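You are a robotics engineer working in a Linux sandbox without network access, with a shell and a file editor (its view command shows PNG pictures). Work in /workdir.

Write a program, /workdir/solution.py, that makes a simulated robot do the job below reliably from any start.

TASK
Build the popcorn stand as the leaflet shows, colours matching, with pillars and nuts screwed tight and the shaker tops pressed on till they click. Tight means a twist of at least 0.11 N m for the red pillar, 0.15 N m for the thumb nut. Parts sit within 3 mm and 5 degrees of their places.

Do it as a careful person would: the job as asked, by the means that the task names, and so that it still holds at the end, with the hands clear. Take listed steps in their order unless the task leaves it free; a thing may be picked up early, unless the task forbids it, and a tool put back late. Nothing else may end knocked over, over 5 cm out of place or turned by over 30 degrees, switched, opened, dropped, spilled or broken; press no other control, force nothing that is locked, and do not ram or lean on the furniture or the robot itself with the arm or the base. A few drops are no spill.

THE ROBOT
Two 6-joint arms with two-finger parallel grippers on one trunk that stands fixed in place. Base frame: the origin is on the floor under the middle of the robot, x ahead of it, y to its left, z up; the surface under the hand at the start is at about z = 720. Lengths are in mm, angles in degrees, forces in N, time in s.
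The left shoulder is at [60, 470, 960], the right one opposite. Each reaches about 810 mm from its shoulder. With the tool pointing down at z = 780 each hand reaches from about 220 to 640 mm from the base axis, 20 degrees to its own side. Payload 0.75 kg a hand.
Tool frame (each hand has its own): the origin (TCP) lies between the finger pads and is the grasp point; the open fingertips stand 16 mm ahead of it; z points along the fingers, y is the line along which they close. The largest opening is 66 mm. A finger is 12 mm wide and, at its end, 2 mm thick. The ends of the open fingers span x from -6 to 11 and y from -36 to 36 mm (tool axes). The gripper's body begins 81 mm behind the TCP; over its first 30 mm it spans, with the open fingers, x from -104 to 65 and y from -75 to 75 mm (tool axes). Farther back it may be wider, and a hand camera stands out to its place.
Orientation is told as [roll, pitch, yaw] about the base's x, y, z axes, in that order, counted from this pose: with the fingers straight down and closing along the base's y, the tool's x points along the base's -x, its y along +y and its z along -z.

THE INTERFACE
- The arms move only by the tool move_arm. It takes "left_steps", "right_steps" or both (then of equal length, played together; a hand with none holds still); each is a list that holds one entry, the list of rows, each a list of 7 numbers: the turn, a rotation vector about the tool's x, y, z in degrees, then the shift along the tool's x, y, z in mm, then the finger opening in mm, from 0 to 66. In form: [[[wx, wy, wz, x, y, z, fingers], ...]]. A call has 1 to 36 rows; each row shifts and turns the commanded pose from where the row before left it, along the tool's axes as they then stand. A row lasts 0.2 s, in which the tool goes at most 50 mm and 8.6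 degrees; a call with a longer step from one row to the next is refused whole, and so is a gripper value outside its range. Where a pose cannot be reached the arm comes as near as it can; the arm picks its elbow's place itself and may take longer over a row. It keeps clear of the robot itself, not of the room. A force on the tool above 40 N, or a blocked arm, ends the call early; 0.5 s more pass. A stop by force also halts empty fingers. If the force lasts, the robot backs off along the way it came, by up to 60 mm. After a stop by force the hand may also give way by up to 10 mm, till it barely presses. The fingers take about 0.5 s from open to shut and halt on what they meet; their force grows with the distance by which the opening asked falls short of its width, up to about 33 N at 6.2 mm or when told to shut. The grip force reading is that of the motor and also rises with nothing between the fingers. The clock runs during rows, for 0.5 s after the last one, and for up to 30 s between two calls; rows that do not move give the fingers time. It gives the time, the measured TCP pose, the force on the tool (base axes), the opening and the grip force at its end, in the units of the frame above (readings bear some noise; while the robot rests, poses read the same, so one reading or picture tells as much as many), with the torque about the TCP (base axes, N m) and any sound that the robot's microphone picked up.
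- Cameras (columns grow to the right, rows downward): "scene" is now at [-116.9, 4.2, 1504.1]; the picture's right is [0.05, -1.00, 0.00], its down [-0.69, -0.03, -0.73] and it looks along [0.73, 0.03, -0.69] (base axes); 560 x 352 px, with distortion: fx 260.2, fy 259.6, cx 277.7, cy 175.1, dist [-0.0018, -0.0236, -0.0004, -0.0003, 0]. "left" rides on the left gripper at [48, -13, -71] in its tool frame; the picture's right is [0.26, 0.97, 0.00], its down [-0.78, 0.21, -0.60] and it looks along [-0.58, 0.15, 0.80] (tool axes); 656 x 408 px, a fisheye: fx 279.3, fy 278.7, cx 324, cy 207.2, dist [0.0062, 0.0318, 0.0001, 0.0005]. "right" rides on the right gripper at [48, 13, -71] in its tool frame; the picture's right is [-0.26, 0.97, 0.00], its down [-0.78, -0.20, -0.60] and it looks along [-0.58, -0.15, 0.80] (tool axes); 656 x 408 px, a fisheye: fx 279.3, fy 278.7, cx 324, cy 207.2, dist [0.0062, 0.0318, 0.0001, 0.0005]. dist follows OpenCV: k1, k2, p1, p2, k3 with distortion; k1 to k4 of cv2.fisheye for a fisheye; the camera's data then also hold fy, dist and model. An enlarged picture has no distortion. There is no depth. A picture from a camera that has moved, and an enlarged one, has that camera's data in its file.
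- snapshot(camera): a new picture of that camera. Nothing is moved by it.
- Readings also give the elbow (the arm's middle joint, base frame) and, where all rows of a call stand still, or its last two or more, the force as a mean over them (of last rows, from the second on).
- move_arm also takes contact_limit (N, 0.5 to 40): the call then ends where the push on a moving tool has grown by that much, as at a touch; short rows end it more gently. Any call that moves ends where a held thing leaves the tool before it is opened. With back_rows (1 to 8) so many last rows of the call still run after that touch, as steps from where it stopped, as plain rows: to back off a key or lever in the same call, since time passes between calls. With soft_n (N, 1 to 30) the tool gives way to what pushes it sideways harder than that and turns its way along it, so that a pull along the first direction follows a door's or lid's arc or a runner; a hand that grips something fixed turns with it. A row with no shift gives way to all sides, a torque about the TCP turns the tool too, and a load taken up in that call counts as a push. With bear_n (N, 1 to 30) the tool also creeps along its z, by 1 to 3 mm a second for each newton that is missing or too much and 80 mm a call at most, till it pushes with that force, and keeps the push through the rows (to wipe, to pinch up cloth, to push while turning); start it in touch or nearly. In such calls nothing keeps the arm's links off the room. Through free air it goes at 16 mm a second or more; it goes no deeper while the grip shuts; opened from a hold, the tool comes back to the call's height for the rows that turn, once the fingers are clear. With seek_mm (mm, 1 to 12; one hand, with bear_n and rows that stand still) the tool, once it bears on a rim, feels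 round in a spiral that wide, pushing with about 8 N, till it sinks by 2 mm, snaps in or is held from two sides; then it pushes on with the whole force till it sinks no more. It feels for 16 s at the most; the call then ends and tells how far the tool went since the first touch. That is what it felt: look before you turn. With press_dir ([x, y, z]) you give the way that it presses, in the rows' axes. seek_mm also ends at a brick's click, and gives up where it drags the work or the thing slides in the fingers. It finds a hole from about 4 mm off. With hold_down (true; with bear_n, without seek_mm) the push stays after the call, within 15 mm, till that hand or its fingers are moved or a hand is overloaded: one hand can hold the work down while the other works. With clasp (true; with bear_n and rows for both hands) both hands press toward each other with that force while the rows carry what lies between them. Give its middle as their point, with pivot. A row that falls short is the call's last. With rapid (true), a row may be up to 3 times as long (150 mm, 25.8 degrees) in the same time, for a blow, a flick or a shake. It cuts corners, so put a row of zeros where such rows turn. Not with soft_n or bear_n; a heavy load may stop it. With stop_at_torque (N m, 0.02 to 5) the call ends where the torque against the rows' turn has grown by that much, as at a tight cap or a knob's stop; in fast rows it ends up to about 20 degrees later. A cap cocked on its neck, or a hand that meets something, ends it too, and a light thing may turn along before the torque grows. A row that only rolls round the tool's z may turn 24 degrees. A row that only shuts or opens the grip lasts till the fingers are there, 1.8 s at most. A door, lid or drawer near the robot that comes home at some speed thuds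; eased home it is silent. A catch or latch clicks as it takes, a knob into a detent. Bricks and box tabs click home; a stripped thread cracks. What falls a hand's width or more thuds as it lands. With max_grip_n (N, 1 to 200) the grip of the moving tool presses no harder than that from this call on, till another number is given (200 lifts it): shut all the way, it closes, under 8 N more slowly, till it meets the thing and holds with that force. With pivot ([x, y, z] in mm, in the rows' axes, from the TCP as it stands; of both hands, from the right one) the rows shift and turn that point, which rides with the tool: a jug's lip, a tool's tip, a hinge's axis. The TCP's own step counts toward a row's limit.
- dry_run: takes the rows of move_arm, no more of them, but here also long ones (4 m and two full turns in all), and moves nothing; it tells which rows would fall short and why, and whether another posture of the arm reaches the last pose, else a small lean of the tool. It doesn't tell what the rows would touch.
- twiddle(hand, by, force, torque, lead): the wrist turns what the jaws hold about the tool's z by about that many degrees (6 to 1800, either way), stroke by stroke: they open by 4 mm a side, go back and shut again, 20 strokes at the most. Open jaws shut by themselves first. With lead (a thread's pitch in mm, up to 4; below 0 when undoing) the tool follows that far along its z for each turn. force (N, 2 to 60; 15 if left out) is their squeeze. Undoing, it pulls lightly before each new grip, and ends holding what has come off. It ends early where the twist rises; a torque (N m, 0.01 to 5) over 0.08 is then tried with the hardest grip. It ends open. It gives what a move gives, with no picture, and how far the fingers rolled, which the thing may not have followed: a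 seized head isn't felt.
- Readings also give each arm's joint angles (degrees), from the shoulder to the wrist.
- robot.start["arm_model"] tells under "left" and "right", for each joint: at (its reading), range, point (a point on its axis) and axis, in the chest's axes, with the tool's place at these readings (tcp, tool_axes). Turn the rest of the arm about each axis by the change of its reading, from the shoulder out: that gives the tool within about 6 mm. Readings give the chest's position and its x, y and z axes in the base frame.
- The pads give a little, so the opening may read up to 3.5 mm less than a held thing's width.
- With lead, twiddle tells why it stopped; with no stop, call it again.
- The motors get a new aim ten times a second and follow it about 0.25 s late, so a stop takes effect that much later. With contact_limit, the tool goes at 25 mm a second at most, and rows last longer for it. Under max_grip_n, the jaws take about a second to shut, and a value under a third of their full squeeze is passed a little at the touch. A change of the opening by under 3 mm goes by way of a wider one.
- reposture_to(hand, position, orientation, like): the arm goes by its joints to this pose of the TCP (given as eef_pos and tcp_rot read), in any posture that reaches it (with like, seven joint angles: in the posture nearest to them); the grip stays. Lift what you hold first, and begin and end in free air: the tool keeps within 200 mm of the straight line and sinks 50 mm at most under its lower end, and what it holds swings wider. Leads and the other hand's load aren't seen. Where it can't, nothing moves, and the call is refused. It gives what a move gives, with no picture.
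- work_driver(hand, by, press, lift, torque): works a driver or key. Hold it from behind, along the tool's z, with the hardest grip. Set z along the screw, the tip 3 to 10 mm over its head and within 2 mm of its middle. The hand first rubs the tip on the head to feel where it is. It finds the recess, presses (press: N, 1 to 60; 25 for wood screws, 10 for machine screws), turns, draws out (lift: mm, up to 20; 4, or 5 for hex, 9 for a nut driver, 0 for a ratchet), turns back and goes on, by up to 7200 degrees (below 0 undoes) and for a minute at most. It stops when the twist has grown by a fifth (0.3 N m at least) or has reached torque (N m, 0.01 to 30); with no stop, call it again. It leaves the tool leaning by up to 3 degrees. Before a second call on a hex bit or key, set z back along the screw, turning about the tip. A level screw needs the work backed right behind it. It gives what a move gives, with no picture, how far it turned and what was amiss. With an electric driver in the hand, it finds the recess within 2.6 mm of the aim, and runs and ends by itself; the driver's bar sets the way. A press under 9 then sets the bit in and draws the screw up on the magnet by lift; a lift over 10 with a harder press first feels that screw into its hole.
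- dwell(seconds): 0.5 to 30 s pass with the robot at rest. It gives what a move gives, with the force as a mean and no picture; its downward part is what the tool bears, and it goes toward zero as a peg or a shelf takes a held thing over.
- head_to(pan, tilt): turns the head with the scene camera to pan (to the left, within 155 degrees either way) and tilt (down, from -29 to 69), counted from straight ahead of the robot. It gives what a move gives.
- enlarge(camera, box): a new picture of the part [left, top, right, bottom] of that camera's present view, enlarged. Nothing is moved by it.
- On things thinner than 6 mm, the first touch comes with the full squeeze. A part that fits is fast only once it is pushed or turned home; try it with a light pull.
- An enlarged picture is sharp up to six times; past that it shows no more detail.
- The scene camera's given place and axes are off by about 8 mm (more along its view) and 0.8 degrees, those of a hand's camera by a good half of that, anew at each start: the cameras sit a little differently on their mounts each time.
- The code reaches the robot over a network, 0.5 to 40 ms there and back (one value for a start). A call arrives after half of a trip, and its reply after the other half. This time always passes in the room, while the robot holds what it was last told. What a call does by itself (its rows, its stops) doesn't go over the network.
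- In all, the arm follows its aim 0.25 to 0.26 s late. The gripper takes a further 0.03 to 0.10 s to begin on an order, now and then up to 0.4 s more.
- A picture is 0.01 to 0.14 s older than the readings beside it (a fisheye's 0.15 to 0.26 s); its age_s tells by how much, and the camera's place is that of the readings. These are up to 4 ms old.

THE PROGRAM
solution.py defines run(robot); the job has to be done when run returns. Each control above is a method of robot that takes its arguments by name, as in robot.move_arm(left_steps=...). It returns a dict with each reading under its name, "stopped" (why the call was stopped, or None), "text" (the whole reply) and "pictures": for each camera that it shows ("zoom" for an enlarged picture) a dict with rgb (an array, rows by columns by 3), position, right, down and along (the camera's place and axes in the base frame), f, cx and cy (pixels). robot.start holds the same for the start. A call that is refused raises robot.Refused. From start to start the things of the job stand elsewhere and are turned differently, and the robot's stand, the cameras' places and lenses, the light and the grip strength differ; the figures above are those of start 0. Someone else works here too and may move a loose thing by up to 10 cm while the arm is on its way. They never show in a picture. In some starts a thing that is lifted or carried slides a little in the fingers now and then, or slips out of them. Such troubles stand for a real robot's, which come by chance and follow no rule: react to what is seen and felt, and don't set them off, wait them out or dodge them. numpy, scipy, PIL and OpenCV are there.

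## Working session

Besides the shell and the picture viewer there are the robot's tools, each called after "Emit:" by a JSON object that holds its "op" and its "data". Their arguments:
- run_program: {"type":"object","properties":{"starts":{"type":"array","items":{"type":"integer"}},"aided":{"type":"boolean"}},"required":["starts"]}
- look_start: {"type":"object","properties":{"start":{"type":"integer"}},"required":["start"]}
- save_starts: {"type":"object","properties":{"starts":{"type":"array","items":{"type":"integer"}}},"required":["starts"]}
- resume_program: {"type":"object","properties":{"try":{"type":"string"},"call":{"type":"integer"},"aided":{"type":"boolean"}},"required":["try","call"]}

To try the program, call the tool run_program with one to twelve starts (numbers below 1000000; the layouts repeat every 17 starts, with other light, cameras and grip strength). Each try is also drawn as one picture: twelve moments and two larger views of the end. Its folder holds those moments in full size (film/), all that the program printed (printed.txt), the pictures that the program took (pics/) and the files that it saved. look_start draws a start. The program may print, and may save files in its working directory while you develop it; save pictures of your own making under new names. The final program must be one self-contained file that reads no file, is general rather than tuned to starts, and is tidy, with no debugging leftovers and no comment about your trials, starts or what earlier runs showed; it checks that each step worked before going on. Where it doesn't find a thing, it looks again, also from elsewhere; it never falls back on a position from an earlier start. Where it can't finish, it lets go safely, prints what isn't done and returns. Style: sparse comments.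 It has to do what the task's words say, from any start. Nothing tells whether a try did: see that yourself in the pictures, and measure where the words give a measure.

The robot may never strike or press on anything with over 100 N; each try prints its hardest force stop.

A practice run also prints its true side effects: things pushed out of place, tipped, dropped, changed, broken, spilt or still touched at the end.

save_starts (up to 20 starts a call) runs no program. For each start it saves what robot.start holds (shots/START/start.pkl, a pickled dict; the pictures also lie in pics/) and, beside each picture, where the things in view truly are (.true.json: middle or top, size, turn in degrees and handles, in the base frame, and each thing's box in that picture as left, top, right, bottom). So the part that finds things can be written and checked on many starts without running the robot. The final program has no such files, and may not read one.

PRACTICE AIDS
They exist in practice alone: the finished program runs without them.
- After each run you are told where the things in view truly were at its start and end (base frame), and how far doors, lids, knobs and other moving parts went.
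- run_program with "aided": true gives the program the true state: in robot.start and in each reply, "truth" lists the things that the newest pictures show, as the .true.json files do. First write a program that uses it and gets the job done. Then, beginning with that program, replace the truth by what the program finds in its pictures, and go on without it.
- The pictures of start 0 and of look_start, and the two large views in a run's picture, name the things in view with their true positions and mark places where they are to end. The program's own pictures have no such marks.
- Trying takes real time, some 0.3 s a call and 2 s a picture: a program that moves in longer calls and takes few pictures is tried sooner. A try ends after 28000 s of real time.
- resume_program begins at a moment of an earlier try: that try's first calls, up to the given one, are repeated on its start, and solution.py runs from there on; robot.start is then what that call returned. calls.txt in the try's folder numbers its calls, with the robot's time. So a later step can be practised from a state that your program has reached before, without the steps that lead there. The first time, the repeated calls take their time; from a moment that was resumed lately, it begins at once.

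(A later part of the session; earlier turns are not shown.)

```bash
cd /workdir; cat src/d_plan.py; cat src/dbg.py; cat lg.sh sm.py lib.py
```

```text
# ---------------------------------------------------------------- planning

Grasp = namedtuple('Grasp', 'held opening width force cost')
Choice = namedtuple('Choice', 'cost arm grasp thing')
WORK_PLACE, WORK_YAW = vec(320, -35), -90.0
FLOORS = ('table', 'left board', 'right board')
# Where a round part can be held across: height, opening, width and a cost.
WAISTS = {PILLAR: [(29, 46, 24, 0)], NUT: [(12, 46, 24, 0)], TOP: [(11, 58, 37, 0)],
          SHAKER: [(37, 58, 37, 0), (59, 58, 31, 3)],
          TUB: [(52, OPEN, 53, 0), (70, OPEN, 56, 1), (16, 56, 46, 3)]}
HAND_BALLS = np.array([(x, y, -86, 14) for x in (-10, 10) for y in range(-66, 67, 22)] + [
    (56, -15, -81, 19), (35, -10, -88, 13), (-12, 0, -117, 32), (-55, 0, -125, 22),
    (-80, 0, -120, 22), (-100, 0, -114, 22), (0, 0, -160, 40), (0, 0, -200, 45)], float)


def hand_balls(arm, opening, held):
    """The hand and what it holds as rows of x, y, z and radius."""
    heights = (16, 10, 3, -5, -14, -24, -35, -45, -60, -75)
    points = [finger(heights, opening, side, (-1, 0, 1)) for side in (-1, 1)]
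    points += [held.cloud] if held else []
    return np.vstack([raised(np.vstack(points), 0), HAND_BALLS * [1, arm.sign, 1, 1]])


def gaps(arm, p, R, opening, things, held=None):
    """For each pose of the tool, how near the hand comes to any of the things."""
    balls = hand_balls(arm, opening, held)
    P = p[:, None] + balls[:, :3] @ np.swapaxes(R, 1, 2)
    gap = np.full(len(p), 80.0)
    for thing in things:
        near = thing.distance(p - 80 * R[..., 2]) < 230
        if near.any():
            gap[near] = np.minimum(gap[near], (thing.distance(P[near]) - balls[:, 3]).min(1))
    return gap


def tool_pose(held, p, R):
    """Where the tool is when the thing that it holds is at (p, R)."""
    R = R @ held.R.T
    return p - R @ held.p, R


def grasps(thing, final):
    """The ways to hold a thing, best first; final ones are fit for mounting it."""
    shape, ways = thing.shape, []

    def add(place, R, depth, opening, width, cost, force=200, across=PAD_X):
        held = thing.at(np.zeros(3), np.eye(3)).within(place - R @ vec(across, 0, depth), R)
        ways.append(Grasp(held, opening, width, force, cost))

    flips = DOWN @ rz([0, 180])
    depths = {8: 0, 10.5: 0.8} if final else {8: 0, 10.5: 0.8, 13: 4}
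    if shape is BASE:
        for x, lean, flip in product((-33, 33), range(-40, 41, 10), flips):
            add(vec(x, POCKET_Y, 14.5 + abs(lean) / 10), rz(90) @ ry(lean) @ flip,
                16, 50, 27, abs(lean) / 12)
    elif shape is RACK:
        for flip in flips:
            add(vec(-33, 0, 4), rz(90) @ flip, 12, 35, 11, 0)
    elif shape is SIGN:
        for lean, depth, flip in product((50, 55, 60), (6, 17.8), flips):
            add(vec(0, 35.5, 0), rx(lean - 90) @ rz(90) @ flip, depth, OPEN, 59,
                (lean - 50) / 30 + depth / 6)
    elif shape is TUB and final:
        for flip in flips:
            add(vec(0, 27.6, 76), rx(-5.4) @ flip, 8, 36, 3, 0, 15)
    else:
        for (height, opening, width, cost), lean, depth in product(
                WAISTS[shape][:1 if final else None], [0] if final else range(-175, 181, 5), depths):
            add(Z * height, ry(lean) @ DOWN, depth, opening, width,
                cost + abs(lean) / 30 + depths[depth], 15 if shape is TUB else 200, PAD_X if lean else 0)
    return sorted(ways, key=lambda grasp: grasp.cost)


def snug(grasp):
    """The same grasp with the fingers opening only a little."""
    return grasp._replace(opening=min(grasp.opening, grasp.width + 12))


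def rests(shape):
    """The turns in which a part is put down, the preferred one first."""
    if isinstance(shape, Plate):
        return [(np.eye(3), range(0, 360, 15))]
    return [(np.eye(3), (0,)), (lying(shape, 180), (-30, 0, 30))]


class Planner:
    """Knows where things are and finds poses and paths between them."""

    def __init__(self, arms):
        self.arms = self.left, self.right = arms
        self.things = {}
        self.mounted, self.keep_out, self.due = set(), [], None

    def note(self, *things):
        self.things.update((thing.name, thing) for thing in things)

    def others(self, *names):
        return [thing for name, thing in self.things.items() if name not in names]

    def choose(self, arm, grasp, thing, shifts=np.zeros((1, 3)), costs=0.0, yaws=(0,),
               roll=None, skip=(), rise=15):
        """The best way for the hand to be on a thing, shifted and turned; None if none."""
        spins = np.arange(0, 360, 10) if isinstance(thing.shape, Round) else [0]
        turns = (rz(yaws)[:, None] @ thing.R @ rz(spins)).reshape(-1, 3, 3)
        axes = turns @ grasp.held.R.T
        turns = turns[(axes[:, 2, 2] < -0.3) & (abs(axes[:, 2, 1]) < 0.72)]
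        M = np.tile(turns, (len(shifts), 1, 1))
        P = np.repeat(thing.middle + shifts, len(turns), 0) - M @ thing.shape.middle
        p, R = tool_pose(grasp.held, P, M)
        q = arm.inverse(p, R)
        cost = np.repeat(costs + np.zeros(len(shifts)), len(turns)) + grasp.cost
        cost += 6 * abs(R[:, 2, 1]) + 2 * (1 + R[:, 2, 2]) + ~arm.reaches(q, 6)
        cost += abs(q[:, 5] - arm.q[5]) / 400 if roll is None else abs(q[:, 5] - roll) / 60
        above, behind = arm.inverse(p + rise * Z, R), arm.inverse(p - 45 * R[..., 2], R)
        swerve = np.maximum(abs(above - q), abs(behind - q))[:, [3, 5]].max(1)
        cost += swerve / 30
        fine = np.flatnonzero(arm.reaches(q, 2) & arm.reaches(above) & arm.reaches(behind) & (swerve < 45))
        fine = fine[np.argsort(cost[fine])[:120]]
        if not len(fine):
            return None
        p, R, P, M, cost = p[fine], R[fine], P[fine], M[fine], cost[fine]
        solids, back = self.others(thing.name, *FLOORS, *skip), -R[..., 2]
        gap = np.min([gaps(arm, p + way, R, grasp.opening, solids)
                      for way in (3 * Z, 25 * back, 55 * back, 25 * Z, 55 * Z)], 0)
        low = gaps(arm, p, R, grasp.opening, [self.things[name] for name in FLOORS])
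        own = gaps(arm, -np.outer([0, 8, 16, 25], Z), np.tile(np.eye(3), (4, 1, 1)),
                   grasp.opening, [grasp.held]).min()
        cost += np.maximum(16 - gap, 0) ** 2 / 40
        if arm.held:
            cost[(gap < 1) | (low < -6)] = np.inf
        else:
            cost[(gap < 3) | (low < (-1 if thing.shape is SIGN else 1.2)) | (own < 0.9)] = np.inf
        i = cost.argmin()
        return Choice(cost[i], arm, grasp, thing.at(P[i], M[i])) if cost[i] < np.inf else None

    def ways_to_take(self, arms, thing, final=False, skip=()):
        ways = [self.choose(arm, grasp, thing, skip=skip)
                for arm in arms for grasp in grasps(thing, final)]
        return sorted(filter(None, ways), key=lambda way: way.cost)

    def way_to_put(self, arm, grasp, taker, turn, yaws=(0,)):
        """The best free place, within easy reach of `taker`, to put a thing down so turned."""
        thing = rested(grasp.held.at(np.zeros(3), turn), 0)
        thing = thing.at(thing.p - thing.middle * [1, 1, 0])
        radius = norm(thing.cloud[:, :2]).max()
        P = grid(range(280, 640, 15), range(-620, 540, 15), [0])
        floors = floor_under(P[:, None] + raised(circle(0, 0, radius + 8, 12), 0), self.others())
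        P[:, 2] = floors.max(1)
        room = np.min([other.distance(P + 15 * Z) - radius for other in
                       self.others(thing.name, *FLOORS) + self.keep_out], 0)
        reach = norm((P - taker.origin)[:, :2])
        fine = (np.ptp(floors, axis=1) == 0) & (room > 22) & (reach > 250) & (reach < 565)
        costs = np.maximum(70 - room, 0) / 20 + abs(reach - 400) / 300
        costs += np.maximum(200 - self.things['wall'].distance(P), 0) / 50
        P, costs = P[fine], costs[fine]
        if thing.name == self.due and radius < 15:
            corner = self.things['base'].place(vec(-110 * taker.sign, POCKET_Y, BASE.top))
            P, costs = np.vstack([P, corner]), np.r_[costs, 0]
        return self.choose(arm, grasp, thing, P + 7 * Z * (thing.shape is SIGN), costs, yaws)

    def way_to_shift(self, thing, taker, skip=()):
        """How to take a thing and put it down where it is easier for `taker` to get."""
        takes = self.ways_to_take(self.arms, thing, skip=skip)
        for turn, yaws in rests(thing.shape):
            best = np.inf, None
            for take in takes:
                if take.cost + take.grasp.cost < best[0] - 0.7:
                    put = self.way_to_put(take.arm, take.grasp, taker, turn, yaws)
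                    if put and take.cost + put.cost < best[0]:
                        best = take.cost + put.cost, (take, put)
            if best[1]:
                return best[1]
        return None

    def way_to_mount(self, arm, grasp, seat):
        under = ['base', 'rack'] + [seat.name.replace('top', 'shaker')]
        return self.choose(arm, snug(grasp), seat, roll=-135 if seat.shape in TIGHT else None,
                           skip=under[:1 if seat.shape is SHAKER else 3], rise=SEATS[seat.name].entry + 22)

    def way_to_drag(self, path):
        """The grip that takes the base farthest along the path, and how many poses that is."""
        poses = np.array([base.p for base in path]), np.array([base.R for base in path])
        options = []
        for way in self.ways_to_take(self.arms, path[0]):
            p, R = tool_pose(way.grasp.held, *poses)
            q = way.arm.inverse(p, R)
            solids = self.others('base', *FLOORS, *self.mounted)
            fine = way.arm.reaches(q, 3) & (gaps(way.arm, p, R, way.grasp.opening, solids) > 10)
            options.append((way, 1 + np.cumprod(fine[1:] & (abs(np.diff(q, axis=0)).max(1) < 20)).sum()))
        options = [option for option in options if option[1] > 1]
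        if not options:
            raise Setback('the base cannot be reached')
        return max(options, key=lambda option: option[1] + 5 * (option[1] == len(path)) - option[0].cost)

    def route(self, arm, goal, margin=28.0):
        """Joint angles that lead up, over everything and down to the goal."""
        (a, A), (b, B) = arm.forward(arm.q), arm.forward(goal)
        solids, balls = self.others(), hand_balls(arm, arm.opening, arm.held)
        hang = max((balls[:, 3] - balls[:, :3] @ R[2]).max() for R in (A, B))
        least = TABLE + 108 + hang if norm((a - b)[:2]) > 50 else min(a[2], b[2])
        best = -np.inf, None
        for higher, inward in product(range(0, 200, 25), (0, 12, 26)):
            up, down = arm.rise(arm.q, least + higher), arm.rise(goal, least + higher)
            over = arm.arc(up[-1], down[-1], -inward * arm.sign)
            path = np.vstack([up, over, down[-2::-1]])
            P, R = arm.forward(path)
            gap = gaps(arm, P, R, max(arm.opening, arm.width), solids, arm.held)
            wanted = np.minimum(norm((P - a)[:, :2]) / 3 + min(gap[0], margin / 2) - 3,
                                norm((P - b)[:, :2]) / 3 + min(gap[-1], margin / 2) - 3)
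            spare = (gap - np.minimum(wanted, margin)).min()
            best = max(best, (spare, path[1:]), key=lambda option: option[0])
            if spare >= 0:
                break
        if best[0] < -8:
            raise Setback('there is no free way for the arm')
        return best[1]

    def viewpoints(self, arm, target, near, far, slant, margin):
        """Random joint angles from which the hand camera sees the target, and its places."""
        random, n, gaze = np.random.default_rng(0), 5000, ry(-19) @ Z
        way = unit(random.normal(Z, [slant, slant, 0], (n, 3)))
        R = swing(gaze, -way) @ rot(gaze * random.uniform(-180, 180, (n, 1)))
        eye = target + way * random.uniform(near, far, (n, 1))
        p = eye - R @ (CAMERA * [1, arm.sign, 1])
        q = arm.inverse(p, R)
        fine = arm.reaches(q, 6) & (R[:, 2, 2] < -0.55) & (p[:, 2] > TABLE + 110 + margin) & (p[:, 0] > 250)
        fine[fine] = gaps(arm, p[fine], R[fine], OPEN, self.others(), arm.held) > margin
        if not fine.any():
            raise Setback('no place to look from')
        return q[fine], eye[fine]

    def varied_views(self, arm, target, count):
        """A round of viewpoints that differ as much as they can in every joint."""
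        q, _ = self.viewpoints(arm, target, 230, 480, 0.5, 70)
        spaced = q / [12, 15, 25, 25, 25, 70]
        picked = [norm(spaced - spaced.mean(0)).argmin()]
        while len(picked) < count:
            picked.append(norm(spaced[:, None] - spaced[picked]).min(1).argmax())
        return sorted(q[picked], key=lambda q: q[5])

    def base_path(self):
        """Poses that lead the base out from between the boards, round, and to the work place."""
        base, yaw = self.things['base'], heading(self.things['base'].R[:, 0])
        middle = np.mean([self.things[name].p[1] for name in FLOORS[1:]])
        turn = wrap(WORK_YAW - yaw)
        marks = [(*base.p[:2], yaw), (*WORK_PLACE, yaw + turn)]
        if abs(turn) > 12:
            marks[1:1] = [(362, middle, yaw), (362, middle, yaw + turn)]
        if marks[-2][0] > WORK_PLACE[0] + 20 and abs(middle - WORK_PLACE[1]) > 30:
            marks[-1:-1] = [(WORK_PLACE[0], middle, yaw + turn)]
        path = [base]
        for a, b in zip(np.array(marks), np.array(marks[1:])):
            for x, y, yaw in np.linspace(a, b, int(norm((b - a) / [10, 10, 3.5])) + 2)[1:]:
                path.append(base.at(vec(x, y, base.p[2]), rz(yaw)))
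        return path

import pickle, time, sys, traceback, base64
LOG = open('log.txt', 'w'); REC = open('rec.pkl', 'wb'); T0 = time.time()
np.set_printoptions(precision=2, suppress=True, linewidth=220)
G = dict(n=0, t=0, truth=[], setbacks=[])
def log(*a): print(*a, file=LOG, flush=True)
KNOWN = ('stopped', 'text', 't', 'truth', 'pictures', 'chest position', 'chest axes', 'head pan, tilt')
SH = dict(BASE=BASE, RACK=RACK, SIGN=SIGN, BOARD=BOARD, LEAFLET=LEAFLET, PILLAR=PILLAR, NUT=NUT, TUB=TUB, SHAKER=SHAKER, TOP=TOP)
TN = {'blue tub': 'blue striped', 'red tub': 'red striped', 'yellow tub': 'yellow striped', 'blue shaker': 'salt', 'yellow shaker': 'cheese', 'red shaker': 'chilli', 'blue top': 'blue shaker top', 'red top': 'red shaker top', 'yellow top': 'yellow shaker top'}
def pack(x):
    if isinstance(x, Thing):
        s = next((k for k in SH if SH[k] is x.shape), None) or tuple(np.r_[x.shape.middle - x.shape.half, x.shape.middle + x.shape.half])
        return {'T': (x.name, s, x.p, x.R, x.colour)}
    if isinstance(x, View): return {'V': x.id}
    if isinstance(x, Grasp): return {'G': pack(list(x))}
    if isinstance(x, dict): return {k: pack(v) for k, v in x.items()}
    if isinstance(x, (list, tuple)): return [pack(v) for v in x]
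    return x
def unpack(x):
    if isinstance(x, dict):
        if 'T' in x:
            n, s, p, R, c = x['T']; return Thing(n, SH[s] if isinstance(s, str) else Block(*s), p, R, c)
        if 'G' in x: return Grasp(*unpack(x['G']))
        return {k: unpack(v) for k, v in x.items()}
    return [unpack(v) for v in x] if isinstance(x, list) else x
def rec(kind, **k): pickle.dump(pack(dict(k, kind=kind, n=G['n'])), REC); REC.flush()
def true_of(thing):
    c = [t for t in G['truth'] if TN.get(thing.name, thing.name.split()[-1]) in t['name']]
    return min(c, key=lambda t: norm(thing.middle - t['centre'])) if c else None
def err(thing):
    t = true_of(thing)
    if not t: return ''
    d = thing.middle + 5.5 * Z * (thing.shape is BASE) - t['centre']
    return 'ERR %s tilt %s' % (d.round(1), t['tilt']) + (' yaw %.1f' % wrap(heading(thing.R[:, 0]) - t['yaw']) if isinstance(thing.shape, Plate) else '')
def log_move(A, n):
    r = A.reply; f = sys._getframe(2); names = []
    while f and len(names) < 2:
        if f.f_code.co_name not in ('follow', 'send', 'move'): names.append(f.f_code.co_name)
        f = f.f_back
    x = {k: v for k, v in r.items() if k not in KNOWN and not k.startswith(('left_', 'right_')) and 'joints allow' not in k and k != 'stops so far'}
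    log('    .', G['n'], A.side[0], '<'.join(names), n, 't', r['t'], 'p', A.p.round(1), 'z', np.degrees(A.R[:2, 2]).round(1), 'q6 %.0f' % A.q[5], 'F', A.force, 'T', A.torque, 'w', A.width, r[A.side + '_grasp_force'], r['stopped'] or '', x or '')
    rec('move', side=A.side, who=names, aim=A.aim, raw=A.raw, bias=A.bias, force=A.force, torque=A.torque, p=A.p, R=A.R, width=A.width)
def log_view(view, A):
    view.id = G['n']
    if A: rec('view', side=A.side, raw=A.raw, eye=view.eye, Rc=view.R, p=A.p, R=A.R, width=A.width, errors=A.errors, truth=G['truth'])
    else:
        cv2.imwrite('top%d.png' % view.id, view.rgb[..., ::-1]); rec('top', eye=view.eye, Rc=view.R, f=view.focus[0], c=view.centre, truth=G['truth'])
def log_calibration(B, shots, top, base, scores):
    log('  calibrated', scores, base.p, err(base)); rec('cal', top=top, eye=top.eye, Rc=top.R, base=base, shots=[s[2] for s in shots], errors=[a.errors for a in B.arms])
def log_spot(B, views, thing, known, area, found, score):
    log('  spot', G['n'], thing.name, '%.2f' % score, found.middle.round(1), 'tilt %.0f' % found.tilt, err(found))
    rec('spot', views=views, thing=thing, known=known, area=area, found=found, score=score, true=true_of(found))
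def log_fit(B, views, thing, spread, known, options, found, score):
    who = sys._getframe(2).f_code.co_name
    log('   fit', G['n'], who, thing.name, '%.2f' % score, 'd', (found.middle - thing.middle).round(1), 'r', rotvec(found.R @ thing.R.T).round(1), err(found))
    rec('fit', who=who, views=views, thing=thing, spread=spread, known=known, options=options, found=found, score=score, true=true_of(found))
def log_setback(B, e):
    log('SETBACK', G['n'], e); G['setbacks'].append('%d %s' % (G['n'], e))
    if len(G['setbacks']) > G.get('most', 8): raise KeyboardInterrupt
def log_step(B, *a):
    log('STEP', G['n'], 't', G['t'], 'real', round(time.time() - T0), *a)
    rec('state', step=a, B={k: v for k, v in vars(B).items() if k not in ('robot', 'arms', 'left', 'right', 'takers', 'get_bearings', 'build')},
        arms=[{k: v for k, v in vars(A).items() if k not in ('robot', 'reply')} for A in B.arms])
    if a[-1] == G.get('until'): raise KeyboardInterrupt
class Counted:
    def __init__(s, robot): s.r = robot; s.start = dict(robot.start); s.Refused = robot.Refused; G['truth'] = s.start.get('truth', [])
    def __getattr__(s, k):
        def call(**kw):
            r = getattr(s.r, k)(**kw); G['n'] += 1; G['t'] = r.get('t', G['t']); G['truth'] = r.get('truth', []); return r
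        return call
real_run, real_init = run, Builder.__init__
def run(robot):
    robot = Counted(robot)
    if G.get('state'):
        S = unpack(pickle.loads(base64.b64decode(G['state']))); G['n'] = S['n']
        robot.start['pictures'] = {s: dict(right=X, down=Y, along=Z) for s in ('left', 'right')}
        if 'left_eef_pos' not in robot.start: robot.start.update({k: v for k, v in robot.dwell(seconds=0.5).items() if k != 'pictures'})
        def init(B, r):
            real_init(B, r); vars(B).update(S['B'])
            for A, a in zip(B.arms, S['arms']): vars(A).update(a, adrift=True)
            def get_bearings(): pass
            B.get_bearings = get_bearings
            if G.get('test'): B.build = lambda: G['test'](B)
        Builder.__init__ = init
    try: real_run(robot)
    except KeyboardInterrupt: pass
    except Exception: log(traceback.format_exc()); print(traceback.format_exc()[-300:])
    log('END', G['n'], G['t'], round(time.time() - T0)); print('t', G['t'], G['setbacks'])
# lg.sh RUN [from to] : non-move lines ; lm.sh for moves
f=$(ls -d runs/$1* | head -1)/log.txt
awk -v a=${2:-0} -v b=${3:-999999} -v m=${M:-0} '$1=="."{n=$2; if(!m) next} n>=a&&n<=b' $f | tr -s ' ' | sed 's/\[ /[/g; s/ \]/]/g; s/np.float64//g; s/array//g; s/\.\([] ]\)/\1/g' | cut -c1-${W:-170}
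"""sm.py RUN : one line per step"""
import sys,glob,re
for d in sorted(glob.glob('runs/%s*'%sys.argv[1])):
    print('==',d); cur=None; out=[]
    for l in open(d+'/log.txt'):
        w=l.split()
        if not w: continue
        if w[0]=='STEP': cur=['%s %s@%s'%(' '.join(w[7:]) or w[6],w[1],w[3].split('.')[0])]; out.append(cur)
        elif w[0]=='insert':
            if cur[-1].startswith('peck'): cur.pop()
            cur.append('peck%d'%(1+int(re.search(r' (\d+) \[',l).group(1))))
        elif w[0]=='shift': cur.append('shift(%s)'%re.match(r'\s*shift ([a-z ]*?) (\(|None)',l).group(1)+'!'*('None' in l))
        elif w[0]=='drag': cur.append('drag')
        elif w[0]=='stroke':
            v=re.findall(r'-?\d\.\d*',l)
            if v: cur.append('T'+v[-1]+'/%d'%len(v))
        elif w[0]=='spot':
            s=float(re.search(r' (\d\.\d\d) ',l).group(1)); e=re.search(r'ERR \[(.*?)\]',l); e=max(abs(float(x)) for x in e.group(1).split()) if e else -1
            if (s<.5 or e>14) and sum(c.startswith('?') for c in cur)<4: cur.append('?%s:%s %.2f e%d'%(w[1],re.match(r'\s*spot \d+ ([a-z ]*)',l).group(1).strip(),s,e))
        elif w[0]=='on':
            n=re.findall(r'-?\d+\.\d*(?:e-?\d+)?',l); cur.append('seat %s z%.0f a%.1f'%(n[0],float(n[3]),float(n[4])))
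        elif w[0]=='SETBACK': cur.append('**'+' '.join(w[1:])[:70])
        elif w[0]=='END': out.append([l.strip()])
        elif w[0]=='.' and 'stopped' in l and 'torque grew' not in l: cur.append('stop'+w[1])
        elif 'Error' in l: cur.append(l.strip())
    print(' | '.join(' '.join(c) for c in out))
import os,pickle,types,json,glob,sys,time
for f in sorted(glob.glob('/workdir/src/[a-z]_*.py')): exec(compile(open(f).read(),f,'exec'))
from maps import things as true_things
np.set_printoptions(precision=2, suppress=True, linewidth=220)
def log(*a): print(*a)
def log_move(*a): pass
def pic(f):
    c=json.load(open(f[:-4]+'.json')); c['rgb']=cv2.imread(f)[...,::-1].copy(); return c
def sview(c): return View(c,vec(*c['position']),camera_axes(c))
def zooms(s): return [sview(pic(f)) for f in sorted(glob.glob(glob.glob('/workdir/runs/02[45]_start%d'%s)[0]+'/pics/*zoom.png'))] if s>33 else [sview(c) for c in pickle.load(open('/workdir/runs/005_start%d/survey.pkl'%s,'rb'))[1:7]]
def draw(im,view,thing,col=(0,255,0),others=(),k=1):
    for u in view.project(thing.outline(view.eye,others)[0]): cv2.circle(im,tuple(np.int32(((u+.5)*k-.5).round())),1 if k>1 else 0,col,-1)
def show(ims,cols,k=1,out='/workdir/v/a.png'):
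    h=max(i.shape[0] for i in ims); w=max(i.shape[1] for i in ims); M=np.zeros((-(-len(ims)//cols)*h,cols*w,3),np.uint8)
    for n,i in enumerate(ims): M[n//cols*h:n//cols*h+i.shape[0],n%cols*w:n%cols*w+i.shape[1]]=i
    cv2.imwrite(out,cv2.resize(M[...,::-1],None,fx=k,fy=k,interpolation=cv2.INTER_AREA))
_d=open('/workdir/src/dbg.py').read(); exec(_d[_d.index('SH = '):_d.index('def rec(')])
from build import records
class Run:
    def __init__(s,name):
        s.dir=glob.glob('/workdir/runs/%s*'%name)[0]; s.recs=[unpack(r) for r in records(name)]; s.by={r['n']:r for r in s.recs if r['kind'] in('view','top')}; s.c={}
        fs=sorted([f for f in glob.glob(s.dir+'/pics/*t.png') if '/000_' not in f],key=lambda f:int(f.split('/')[-1].split('_')[0])); vs=s.of('view')
        if len(fs)!=len(vs): print('pics',len(fs),'views',len(vs))
        s.files={r['n']:f for r,f in zip(vs,fs[-len(vs):] if len(fs)>len(vs) else fs)}
    def of(s,kind): return [r for r in s.recs if r['kind']==kind]
    def view(s,n):
        n=n['V'] if isinstance(n,dict) else n
        if n not in s.c:
            r=s.by[n]
            if r['kind']=='top':
                rgb=cv2.imread(s.dir+'/top%d.png'%n)[...,::-1].copy(); c=next((c for c in s.of('cal') if c['top']['V']==n),r); v=View(dict(rgb=rgb,f=r['f'],cx=r['c'][0],cy=r['c'][1]),c['eye'],c['Rc'],rgb.sum(2)==0)
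            else:
                A=types.SimpleNamespace(camera=lambda *a:(r['eye'],r['Rc']),raw=r['raw'],errors=r['errors'],width=r['width'],R=r['R'],p=r['p'],sign=1 if r['side']=='left' else -1)
                v=hand_view(A,pic(s.files[n]))
            v.rec=r; s.c[n]=v
            if len(s.c)>40: s.c.pop(next(iter(s.c)))
        return s.c[n]
def crop(view,thing,others=(),size=300,pad=1.25,also=(),mask=False):
    u=view.project(thing.cloud); c=(u.min(0)+u.max(0))/2; k=size/(np.ptp(u,axis=0).max()*pad)
    rgb=np.uint8(view.rgb*(.6+.4*view.mask[...,None])+(1-view.mask[...,None])*[50,0,50]) if mask else view.rgb
    im=cv2.warpAffine(rgb,np.c_[np.eye(2)*k,size/2-k*c],(size,size),flags=cv2.INTER_CUBIC)
    for t,col in [(a,(255,0,255)) for a in also]+[(thing,(0,255,0))]:
        for u in view.project(t.outline(view.eye,others)[0]): cv2.circle(im,tuple(np.int32(((u-c)*k+size/2).round())),1,col,-1)
    return im
```

```bash
cd /workdir; python sm.py 035; cp -r src /workdir/src_bak_035
```

```text
== runs/035_start10
get_bearings 0@0 | place_base 82@131 shift(red top) shift(right nut) drag drag | left pillar 182@278 peck1 T0.32/6 seat 0.77 z-1 a0.4 | right pillar 276@398 shift(right pillar) peck1 T0.23/5 seat 0.79 z-1 a0.9 | rack 400@551 ?405:left nut 0.36 e2 peck1 seat 0.85 z-1 a4.4 **447 the rack does not sit right | rack 450@600 seat 0.82 z-1 a4.6 seat 0.83 z-1 a2.1 | left nut 478@633 ?490:left nut 0.49 e2 peck1 T0.22/6 seat 0.84 z-0 a1.3 | right nut 632@809 peck1 T0.27/2 seat 0.79 z1 a0.6 **755 the right nut does not sit right | right nut 758@986 seat 0.27 z0 a0.3 ?772:right nut 0.67 e79 ?776:right nut 0.82 e80 shift(right nut)! **776 the right nut cannot be reached | right nut 779@1031 ?787:right nut 0.85 e80 shift(right nut)! **787 the right nut cannot be reached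 | END 787 1037.9 1029
== runs/035_start13
get_bearings 0@0 ?80:yellow shaker 0.37 e3 | place_base 80@128 shift(left nut) shift(blue shaker) shift(right pillar) shift(right nut) drag drag | left pillar 235@359 peck2 T0.08/16 T0.14/9 seat 0.76 z-1 a1.0 | right pillar 382@523 peck1 T0.2/16 T0.19/9 seat 0.78 z-1 a0.4 | rack 509@673 peck1 seat 0.85 z-0 a1.0 | left nut 557@722 peck2 T0.24/7 T0.27/3 seat 0.82 z-0 a0.8 | right nut 693@888 peck1 T0.26/6 seat 0.5 z-0 a0.8 | sign 830@1066 peck2 seat 0.98 z0 a0.6 seat 0.98 z-0 a1.4 | blue tub 913@1144 peck1 seat 0.8 z1 a2.2 | yellow tub 962@1195 peck1 seat 0.87 z1 a1.8 | red tub 1013@1247 peck1 seat 0.9 z1 a1.5 | blue shaker 1057@1292 peck1 seat 0.66 z-2 a1.5 | yellow shaker 1102@1335 ?1114:yellow shaker 0.43 e4 shift(yellow shaker) ?1144:yellow shaker 0.47 e3 shift(yellow shaker) peck1 seat 0.68 z-2 a1.1 | red shaker 1211@1473 shift(red shaker) peck1 seat 0.63 z-1 a0.8 | blue top 1281@1550 peck1 seat 0.85 z0 a1.2 | yellow top 1328@1595 peck1 seat 0.84 z0 a1.3 | red top 1368@1639 peck1 seat 0.85 z1 a1.3 | END 1415 1691.4 1650
== runs/035_start14
get_bearings 0@0 | place_base 74@124 shift(right nut) drag | left pillar 126@216 peck1 T0.22/12 seat 0.85 z-1 a0.5 | right pillar 253@360 shift(right pillar) peck1 T0.24/2 seat 0.87 z-1 a0.4 | rack 379@518 peck1 seat 0.85 z7 a14.7 **422 the rack does not sit right | rack 425@565 seat 0.83 z7 a15.0 seat 0.81 z6 a14.1 **456 the rack does not sit right | rack 459@605 seat 0.84 z6 a14.5 seat 0.8 z6 a13.5 **489 the rack does not sit right | rack 492@644 seat 0.84 z6 a14.5 seat 0.81 z5 a13.9 **522 the rack does not sit right | END 522 680.1 616
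== runs/035_start15
get_bearings 0@0 | place_base 83@130 shift(red top) shift(left nut) shift(right nut) drag | left pillar 196@298 peck1 T0.26/2 seat 0.79 z-1 a0.7 | right pillar 285@409 shift(right pillar) peck1 T0.32/3 seat 0.8 z-1 a0.8 | rack 417@569 peck8 seat 0.86 z-1 a0.5 | left nut 532@661 peck2 T0.24/3 seat 0.73 z-1 a2.9 | right nut 662@820 ?668:right nut 0.37 e7 ?677:right nut 0.34 e7 ?692:right nut 0.31 e6 ?697:right nut 0.15 e517 **754 the right nut is no longer where it was | right nut 754@936 ?767:right nut 0.43 e7 ?782:right nut 0.31 e4 ?787:right nut 0.15 e528 ?790:right nut 0.08 e514 **852 the right nut is nowhere to be seen | right nut 852@1061 ?862:right nut 0.50 e73 ?878:right nut 0.36 e7 ?883:right nut 0.20 e523 ?886:right nut 0.07 e510 **938 the right nut is nowhere to be seen | right nut 938@1178 ?951:right nut 0.31 e8 ?966:right nut 0.40 e7 ?971:right nut 0.17 e516 ?974:right nut 0.08 e514 **1038 the right nut is nowhere to be seen | END 1038 1309.4 1324
== runs/035_start2
get_bearings 0@0 ?76:blue shaker 0.74 e19 | place_base 76@129 shift(red top) shift(red shaker) shift(blue top) drag | left pillar 185@312 peck2 T0.21/2 seat 0.81 z-1 a0.4 | right pillar 295@445 shift(right pillar) peck1 T0.28/7 seat 0.78 z-1 a0.8 | rack 409@600 ?415:right nut 0.41 e6 peck2 seat 0.83 z0 a1.0 | left nut 468@655 peck1 T0.15/8 T0.1/6 T0.17/9 T0.11/8 seat 0.65 z0 a0.3 | right nut 653@859 shift(right nut) ?687:right nut 0.36 e5 ?697:right nut 0.38 e7 ?712:right nut 0.39 e5 ?717:right nut 0.35 e362 peck1 T0.29/5 seat 0.68 z-0 a0.5 | sign 861@1141 peck1 seat 0.95 z0 a6.8 stop914 seat 0.96 z0 a1.1 seat 0.98 z-1 a0.6 | blue tub 922@1203 shift(blue tub) peck1 seat 0.76 z-0 a3.3 | yellow tub 1006@1300 peck1 seat 0.79 z0 a2.4 | red tub 1059@1353 ?1062:red tub 0.37 e4 ?1068:red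 tub 0.39 e4 **1102 the stand is no longer where it was | red tub 1111@1413 **1142 the stand is no longer where it was | red tub 1151@1458 peck1 seat 0.78 z-0 a2.5 | blue shaker 1200@1509 shift(blue shaker) ?1228:blue shaker 0.43 e5 peck1 seat 0.0 z-2 a2.4 **1264 the blue shaker is not in its place | blue shaker 1267@1588 ?1271:blue shaker 0.03 e2 seat 0.0 z-2 a2.4 ?1283:blue shaker 0.39 e1 peck1 seat 0.0 z-2 a2.3 **1336 the blue shaker is not in its place | END 1336 1668.0 1659
== runs/035_start7
get_bearings 0@0 ?80:blue shaker 0.44 e4 | place_base 80@130 shift(yellow top) shift(right nut) drag drag | left pillar 182@276 peck1 T0.22/7 seat 0.88 z-1 a0.4 | right pillar 276@393 shift(right pillar) peck1 T0.24/5 seat 0.79 z-1 a1.0 | rack 402@555 peck11 seat 0.85 z-0 a0.4 | left nut 547@664 peck1 T0.04/16 T0.02/4 T0.05/4 T0.16/14 T-0./6 T0.17/5 T0.08/5 seat 0.89 z-0 a0.6 **840 the left nut is not fast | left nut 843@947 seat 0.86 z-0 a0.7 stop868 seat 0.13 z1 a0.2 **897 the left nut is not in its place | left nut 900@1008 drag seat 0.83 z-0 a0.7 stop952 **968 the stand is no longer where it was | left nut 971@1092 seat 0.89 z-0 a1.0 stop997 **1013 the stand is no longer where it was | END 1013 1134.2 1126
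```

```bash
cd /workdir; M=1 W=200 bash lg.sh 035_start14 392 425
```

```text
  392 l slide<grip 4 t 535.0 p [558.2 325.5 762.2] z [-0 0.2] q6 -16 F [1.9 0.2 3.3] T [-0.01 0.21 0.08] w 34.6 0.0 
  393 l fingers<grip 2 t 536.1 p [558.4 325.8 761.9] z [-0 0.1] q6 -16 F [-0.6 0 4.7] T [0.12 0.02 -0.03] w 10.9 22.0 
  394 l lift<take 9 t 538.4 p [559.6 326.5 809.6] z [-0.2 0.1] q6 -16 F [2.7 -1.5 -6.3] T [0.03 -0.23 -0.03] w 10.9 22.3 
  395 l look<take 1 t 539.2 p [559.6 326.8 810] z [-0.2 0.1] q6 -16 F [3 -1.1 -4.8] T [0.06 -0.22 -0.05] w 10.9 21.8 
 fit 396 check_hold rack 0.88 d [0.2 -0.7 0.2] r [0.3 0.5 0] ERR [6 -2.9 1.5] tilt 0 yaw -0.3
  397 l travel<go 14 t 542.7 p [356.9 10.8 840] z [0.5 -0.4] q6 -55 F [-1 0.7 0.3] T [0.09 0.12 0.02] w 10.9 21.9 
  398 l look<sight 1 t 543.4 p [357 11 839.4] z [0.5 -0.3] q6 -55 F [-2.1 1.1 1.2] T [0.02 0.05 0.03] w 10.9 22.4 
 fit 399 check_hold rack 0.83 d [0.9 -0.1 -0.4] r [0.2 -0.9 -0.1] ERR [4.2 -2.1 -1.2] tilt 1 yaw -0.5
 fit 399 sight base 0.91 d [1.1 2.2 -1.2] r [0.4 0.1 0.1] ERR [3 -1.1 -1.7] tilt 0 yaw -0.2
  400 l slide<insert 4 t 545.1 p [359.7 11.9 822] z [-0.5 -0.2] q6 -54 F [-6.9 10.2 0] T [0.23 0.03 -0.02] w 10.9 22.1 
  401 l look<sight 1 t 545.9 p [360.1 11.5 822] z [-0.7 -0.4] q6 -54 F [-7.4 9.7 -0.1] T [0.09 -0.03 0] w 10.9 21.7 
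  402 l look<sight 1 t 546.6 p [360.2 11.4 822] z [-0.6 -0.4] q6 -54 F [-5.8 9.5 0.3] T [0.15 -0.06 -0.05] w 10.9 21.9 
 fit 403 check_hold rack 0.84 d [0.9 -0.1 -0.4] r [0.2 -0.9 -0.1] ERR [3.4 -1.6 -1.7] tilt 1 yaw -0.2
 fit 403 sight base 0.89 d [-0.3 -0.2 -1] r [0.4 0.1 0] ERR [2.7 -1.2 -1.5] tilt 0 yaw -0.2
 insert rack 0 [359.57 12.37 799.16]
  404 l settle<insert 1 t 547.6 p [360.6 11.3 820.9] z [-0.6 -0.5] q6 -54 F [-0.1 -1 1.2] T [-0.01 0.06 0.04] w 10.9 22.0 
  405 l settle<insert 1 t 548.5 p [360.3 11.9 819.3] z [-0.6 -0.3] q6 -54 F [1.7 -1.7 1.2] T [0.23 0.12 0] w 10.9 22.4 
  406 l settle<insert 1 t 549.4 p [358.9 11.8 818] z [-1 -0.4] q6 -54 F [-1.4 1.9 0.1] T [-0.17 -0.07 -0.02] w 10.9 22.2 
  407 l settle<insert 1 t 550.1 p [359.3 14.2 817.9] z [-1 0.2] q6 -54 F [0.9 -1.4 -3.7] T [-0.2 -0.05 0.02] w 10.9 22.5 
  408 l settle<insert 1 t 550.8 p [360.3 13 818.4] z [-0.7 -0.2] q6 -54 F [6.2 -10.5 -3.7] T [0.27 0.07 -0.01] w 10.9 22.1 
  409 l settle<insert 1 t 551.6 p [360.3 12.9 818.5] z [-0.7 -0.2] q6 -54 F [2.2 -3.5 -2.9] T [0.08 -0.03 -0.03] w 10.9 22.5 
  410 l lower<insert 1 t 552.3 p [360.9 12.6 817.3] z [-0.4 -0.3] q6 -54 F [1.9 -3.5 1.9] T [0.24 0.18 0.03] w 10.9 21.9 
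  411 l lower<insert 1 t 553.0 p [360.8 12.5 816.7] z [-0.3 -0.4] q6 -54 F [-1.3 4.3 5.1] T [0.13 -0.04 -0.05] w 10.9 21.8 
  412 l lower<insert 1 t 553.8 p [361 12.6 814.7] z [-0.3 -0.5] q6 -54 F [1.7 -2.2 3.2] T [0.15 0.05 -0.09] w 10.9 22.2 
  413 l lower<insert 1 t 554.5 p [361 12.4 811.1] z [-0.5 -0.2] q6 -54 F [-5.8 9.4 0.9] T [-0.34 -0.15 -0.05] w 10.9 22.1 
  414 l lower<insert 1 t 555.5 p [360.6 12.2 807] z [-0.5 -0.4] q6 -54 F [-1.6 4.1 3.1] T [-0.31 -0.06 -0.06] w 11.2 22.3 
  415 l lower<insert 1 t 556.2 p [360.8 12.2 805.6] z [-0.5 -0.5] q6 -54 F [0.7 -0.7 4.8] T [-0.09 0.19 -0.01] w 11.2 22.1 
  416 l lower<push_home 1 t 556.9 p [361 12.1 805.5] z [-0.4 -0.5] q6 -54 F [-2.5 4.5 9.5] T [0.01 0.19 0.01] w 11.2 21.9 
  417 l lower<push_home 1 t 557.6 p [361.2 11.9 805.4] z [-0.5 -0.6] q6 -54 F [1.2 -0.2 15] T [0.1 0.17 -0.03] w 11.2 22.0 
  418 l ease<release 1 t 558.4 p [361 11.8 805.4] z [-0.6 -0.8] q6 -54 F [-0.7 0.4 0.8] T [-0.05 -0.07 -0.07] w 11.2 21.3 
  419 l fingers<release 2 t 559.5 p [361.5 11.6 805.2] z [-0.6 -0.9] q6 -54 F [3.5 -5.7 0.2] T [0.19 0.16 0.01] w 23.0 0.0 
  420 l withdraw<release 6 t 561.2 p [362 11.8 858.3] z [-0.7 -1] q6 -54 F [-0.2 -0.6 -4.8] T [-0.19 -0.17 -0.01] w 23.0 0.0 
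  421 l look<sight 1 t 562.0 p [362 11.8 858.7] z [-0.7 -1] q6 -54 F [1.2 -0.3 -4] T [-0.15 -0.2 -0.03] w 23.0 0.1 
 fit 422 sight base 0.92 d [0.1 -0.5 -0.1] r [0 0 0.1] ERR [2.8 -1.7 -0.6] tilt 0 yaw -0.1
 fit 422 on_seat rack 0.85 d [1.6 -0.6 6.9] r [-2.9 14.4 -0.8] ERR [3.4 -2.3 -1.7] tilt 15 yaw -0.5
 fit 422 on_seat rack 0.85 d [1.5 -0.5 0.6] r [-2.7 14.6 -0.8] ERR [3.3 -2.2 -1] tilt 15 yaw -0.5
 on seat rack 0.85 [1.62 -0.6 6.89] 14.7
SETBACK 422 the rack does not sit right
  423 l ease<recover 1 t 563.1 p [362.3 11.3 859.3] z [-0.6 -1.2] q6 -54 F [4.5 -6 -0.2] T [0.17 0.14 -0.03] w 23.0 0.0 
  424 l fingers<recover 2 t 564.2 p [362.5 11 859.2] z [-0.5 -1.3] q6 -54 F [5.2 -7 -1] T [0.18 0.16 -0.02] w 35.2 0.1 
  425 l withdraw<recover 6 t 565.9 p [362.5 11.6 912.7] z [-0.7 -1] q6 -54 F [1 -0.9 -3.8] T [-0.17 -0.08 0] w 35.2 0.0 
STEP 425 t 565.9 real 533 mount rack
```

```bash
cd /workdir; M=1 W=200 bash lg.sh 035_start10 420 478 | grep -v "look<" | cut -c1-170
```

```text
 fit 421 check_hold rack 0.94 d [-0.1 -0.1 0] r [0.1 0.3 0.1] ERR [-2.3 1 0.2] tilt 0 yaw 0.2
  422 l travel<go 14 t 578.2 p [329.3 -0.4 836.8] z [0 0.4] q6 -59 F [-4.6 6.3 1.1] T [0.18 0.07 -0.03] w 10.8 31.1 
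 fit 424 check_hold rack 0.83 d [0.3 -0.2 -0.2] r [0.2 -0.6 0.1] ERR [-2.4 0.2 -1.7] tilt 0 yaw 0.6
 fit 424 sight base 0.93 d [-0.2 -0.5 -1.3] r [0.1 -0 0.1] ERR [-2.2 0.9 -1.8] tilt 0 yaw -0.3
  425 l slide<insert 3 t 580.3 p [334.7 -1.1 821.7] z [-0.1 -0.2] q6 -59 F [0.3 0.7 1.4] T [0.18 0.05 -0.02] w 10.8 31.0 
 fit 427 check_hold rack 0.86 d [0.2 0.3 -0] r [-0.1 0.3 0.1] ERR [-2.9 1.2 -1.5] tilt 0 yaw 0.1
 fit 427 sight base 0.93 d [0.2 0 -1.3] r [0.1 0 0.1] ERR [-2.1 0.9 -1.8] tilt 0 yaw -0.2
 insert rack 0 [331.55 -1.96 798.28]
  428 l settle<insert 1 t 582.0 p [333.6 -1.9 821] z [0.3 0.1] q6 -59 F [0.8 0 2.1] T [0.17 0.12 0] w 10.8 31.3 
  429 l settle<insert 1 t 582.8 p [332.6 -2.6 819.7] z [0.8 0.1] q6 -59 F [1.8 -2 1.4] T [0.12 0.13 0] w 10.8 30.9 
  430 l settle<insert 1 t 583.5 p [331.5 -3.3 819] z [0.5 -0.1] q6 -59 F [1.2 -2 1.7] T [0.21 0.02 -0.06] w 10.8 31.2 
  431 l settle<insert 1 t 584.2 p [330.9 -1.7 817.3] z [0.4 0.2] q6 -59 F [0.8 -0.8 1.3] T [0.01 0.07 0.01] w 10.8 31.4 
  432 l settle<insert 1 t 584.9 p [330.9 -0.8 817.5] z [0.4 0.5] q6 -59 F [3.2 -4.3 -2.7] T [0.1 0.13 0.02] w 10.8 31.0 
  433 l settle<insert 1 t 585.7 p [332 -1.8 817.7] z [0.7 0.2] q6 -59 F [6.2 -10.9 -2.4] T [0.18 0.09 -0.02] w 10.8 31.2 
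  434 l lower<insert 1 t 586.4 p [331.8 -2.1 814.4] z [0.8 -0.2] q6 -59 F [2.9 -4.3 2.1] T [0.01 0.03 -0.05] w 10.8 31.0 
  435 l lower<insert 1 t 587.1 p [332 -2.3 814.1] z [0.8 -0.2] q6 -59 F [-1.9 4.4 1] T [0.21 0.06 -0.08] w 10.8 30.6 
  436 l lower<insert 1 t 587.8 p [332.3 -2.2 812.5] z [0.8 -0.2] q6 -59 F [-3.8 4.9 0.8] T [-0.03 -0.12 0.01] w 10.8 30.9 
  437 l lower<insert 1 t 588.6 p [332.4 -1.9 810.1] z [0.6 -0] q6 -59 F [-0.5 0.9 1.5] T [0.22 0.09 -0.04] w 10.8 31.3 
  438 l lower<insert 1 t 589.3 p [332.3 -1.3 806.6] z [0.5 0.1] q6 -59 F [-1 1.4 2] T [0.16 0.03 -0.07] w 10.8 31.4 
  439 l lower<insert 1 t 590.0 p [333.1 -1.7 804.3] z [0.7 -0] q6 -59 F [1 -0.7 2] T [0.22 0.08 -0.07] w 10.8 31.1 
  440 l lower<push_home 1 t 590.7 p [333.4 -2.2 801.6] z [0.8 -0.1] q6 -59 F [0.9 -1.7 1.4] T [0.14 0.18 0.01] w 10.8 30.6 
  441 l lower<push_home 1 t 591.5 p [333.5 -2.3 798.1] z [0.8 -0.2] q6 -59 F [0.9 -0.5 4.4] T [0.29 0.19 0.03] w 10.8 31.1 
  442 l lower<push_home 1 t 592.2 p [333.6 -2.3 798.1] z [0.8 -0.2] q6 -59 F [-0.1 0.3 9.7] T [0.25 0.28 -0.01] w 10.8 31.3 
  443 l ease<release 1 t 592.9 p [333.6 -2.3 798.2] z [0.8 -0.2] q6 -59 F [-1.7 1.7 -1.1] T [-0.12 -0.05 0] w 10.8 30.8 
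  444 l fingers<release 2 t 593.8 p [333.7 -2.3 798.3] z [0.8 -0.2] q6 -59 F [-0.2 0.2 -0.9] T [-0.06 0.04 0] w 22.8 0.1 
  445 l withdraw<release 6 t 595.5 p [332.9 -2.3 850.7] z [0.9 -0.1] q6 -59 F [-0.3 -1.2 -5.8] T [-0.18 -0.1 0.01] w 22.8 0.1 
 fit 447 sight base 0.94 d [-0.3 -0.7 -0.2] r [-0 -0 -0.2] ERR [-2.4 0.2 -0.7] tilt 0 yaw -0.5
 fit 447 on_seat rack 0.85 d [3.2 -0.1 -1.2] r [0.3 4.4 0.3] ERR [-2.3 0.4 -0.9] tilt 5 yaw -0.2
 fit 447 on_seat rack 0.85 d [3.2 -0.1 -8.2] r [0.4 4.4 0.3] ERR [-2.2 0.4 -0.9] tilt 5 yaw -0.2
 on seat rack 0.85 [3.18 -0.12 -1.17] 4.4
SETBACK 447 the rack does not sit right
  448 l ease<recover 1 t 597.3 p [333.4 -3.5 851.5] z [1 -0.5] q6 -59 F [1.9 -2.8 -1.1] T [-0.03 0.03 -0.01] w 22.8 0.1 
  449 l fingers<recover 2 t 598.4 p [333.5 -3.5 851.6] z [1 -0.5] q6 -59 F [0.8 -2.3 -0.7] T [0.01 0.07 -0.02] w 34.9 0.0 
  450 l withdraw<recover 6 t 600.1 p [332.7 -3.1 905.9] z [1.1 -0.7] q6 -59 F [1.4 -1.6 -4.7] T [-0.06 -0.15 -0.02] w 34.9 0.0 
STEP 450 t 600.1 real 560 mount rack
  452 l travel<park 17 t 604.9 p [249.9 429.5 1082.1] z [0.3 -0.1] q6 -11 F [4.2 -1.4 3.4] T [0.03 -0.16 0.03] w 34.9 0.0 
  454 r travel<go 14 t 608.9 p [322.7 -48.7 925.3] z [-16.8 0.4] q6 53 F [-6 -7.7 -1] T [-0.17 0.02 0.08] w 35.6 0.0 
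 spot 456 base 0.95 [309.4 -34.1 729.3] tilt 0 ERR [-1.6 0.9 -1.2] tilt 0 yaw -0.4
  457 r travel<park 15 t 613.3 p [249.2 -429.9 1081.7] z [0.2 0.2] q6 12 F [4.4 1.9 2.3] T [0.11 -0.21 0.02] w 35.6 0.2 
  458 l travel<go 17 t 617.2 p [332.4 -0.3 865.5] z [0.1 0.2] q6 -58 F [-5.9 9.7 0.3] T [0.14 0.07 -0.01] w 34.9 0.1 
 fit 460 sight base 0.94 d [-0.2 -0.3 -0.3] r [-0.1 -0 0.2] ERR [-1.8 0.6 -0.8] tilt 0 yaw -0.2
 fit 460 on_seat rack 0.82 d [2.7 -0.5 -1.5] r [0.4 4.6 0.1] ERR [-2.1 0.6 -1.3] tilt 5 yaw -0.2
 fit 460 on_seat rack 0.82 d [2.7 -0.5 -8.5] r [0.4 4.6 0.1] ERR [-2.1 0.6 -1.3] tilt 5 yaw -0.2
 on seat rack 0.82 [2.73 -0.53 -1.45] 4.6
  461 l travel<go 3 t 619.4 p [341.7 -2.8 863.1] z [-4.3 0.3] q6 -56 F [-8.6 11.6 0] T [-0.13 -0.14 0.03] w 65.8 0.1 
 fit 463 grip rack 0.85 d [-0.1 0.2 -0.2] r [-0.1 -0 0.2] ERR [-2.2 0.7 -1.5] tilt 5 yaw -0.2
  464 l slide<grip 3 t 621.4 p [334.1 -0.7 827] z [-0.3 0.2] q6 -59 F [8.2 -14.2 -2.9] T [0.07 0.1 -0.02] w 65.8 0.0 
 fit 466 grip rack 0.84 d [0.3 -0.3 -0.4] r [0.4 4.5 0.1] ERR [-2.1 0.4 -1.2] tilt 5 yaw -0.2
  467 l fingers<grip 2 t 623.5 p [334.1 -0.6 827.4] z [-0.2 0.1] q6 -59 F [2.9 -6.4 -2.9] T [-0.05 -0.12 -0.05] w 23.1 0.0 
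  468 l slide<grip 4 t 624.9 p [333.8 -1.3 799.5] z [-0.3 0.4] q6 -59 F [-1.7 3.1 3.3] T [0.1 0.17 0.05] w 23.1 0.1 
  469 l settle<grip 1 t 625.6 p [333.8 -1.3 799.3] z [-0.3 0.4] q6 -59 F [-1.2 2.8 3.4] T [0.16 0.12 -0.01] w 23.1 0.0 
  470 l settle<grip 1 t 626.3 p [335 -2.4 799] z [0.1 0.1] q6 -59 F [0.1 0 1.9] T [0.11 0.11 -0.02] w 23.1 0.1 
  471 l fingers<grip 2 t 627.4 p [335.1 -3 798.5] z [0.2 -0.1] q6 -59 F [3.4 -5.3 6.8] T [0.27 0 -0.04] w 10.8 31.2 
  472 l lower<push_home 1 t 628.2 p [335.2 -3 798.5] z [0.2 -0.1] q6 -59 F [0.8 -1.7 9.2] T [0.25 0.03 -0.05] w 10.8 31.0 
  473 l lower<push_home 1 t 628.9 p [335.3 -3.2 797.8] z [0.3 -0.3] q6 -59 F [1.2 -1.6 13.4] T [0.28 0.03 -0.06] w 10.8 30.7 
  474 l ease<release 1 t 629.6 p [335.3 -3.1 798] z [0.3 -0.2] q6 -59 F [-2.4 3.9 -0.1] T [-0.25 -0.09 -0.04] w 10.8 30.9 
  475 l fingers<release 2 t 630.7 p [335.7 -4.5 798.3] z [0.5 -0.6] q6 -59 F [1.9 -4.2 -0.2] T [0.05 -0.08 -0.01] w 22.8 0.0 
  476 l withdraw<release 6 t 632.5 p [335.6 -4.3 851] z [0.5 -0.6] q6 -59 F [0.3 -1.2 -5.4] T [-0.14 -0.04 0.06] w 22.8 0.1 
 fit 478 sight base 0.96 d [-0.4 -0.4 -0.2] r [-0 -0 -0.2] ERR [-2.2 0.2 -0.7] tilt 0 yaw -0.4
 fit 478 on_seat rack 0.83 d [2.8 -0.6 -1.4] r [0.3 2 0.2] ERR [-2.4 1 -1.1] tilt 2 yaw -0.2
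 fit 478 on_seat rack 0.83 d [2.8 -0.6 -8.4] r [0.3 2 0.2] ERR [-2.4 1 -1.1] tilt 2 yaw -0.2
 on seat rack 0.83 [2.8 -0.59 -1.44] 2.1
STEP 478 t 633.2 real 584 mount left nut
```

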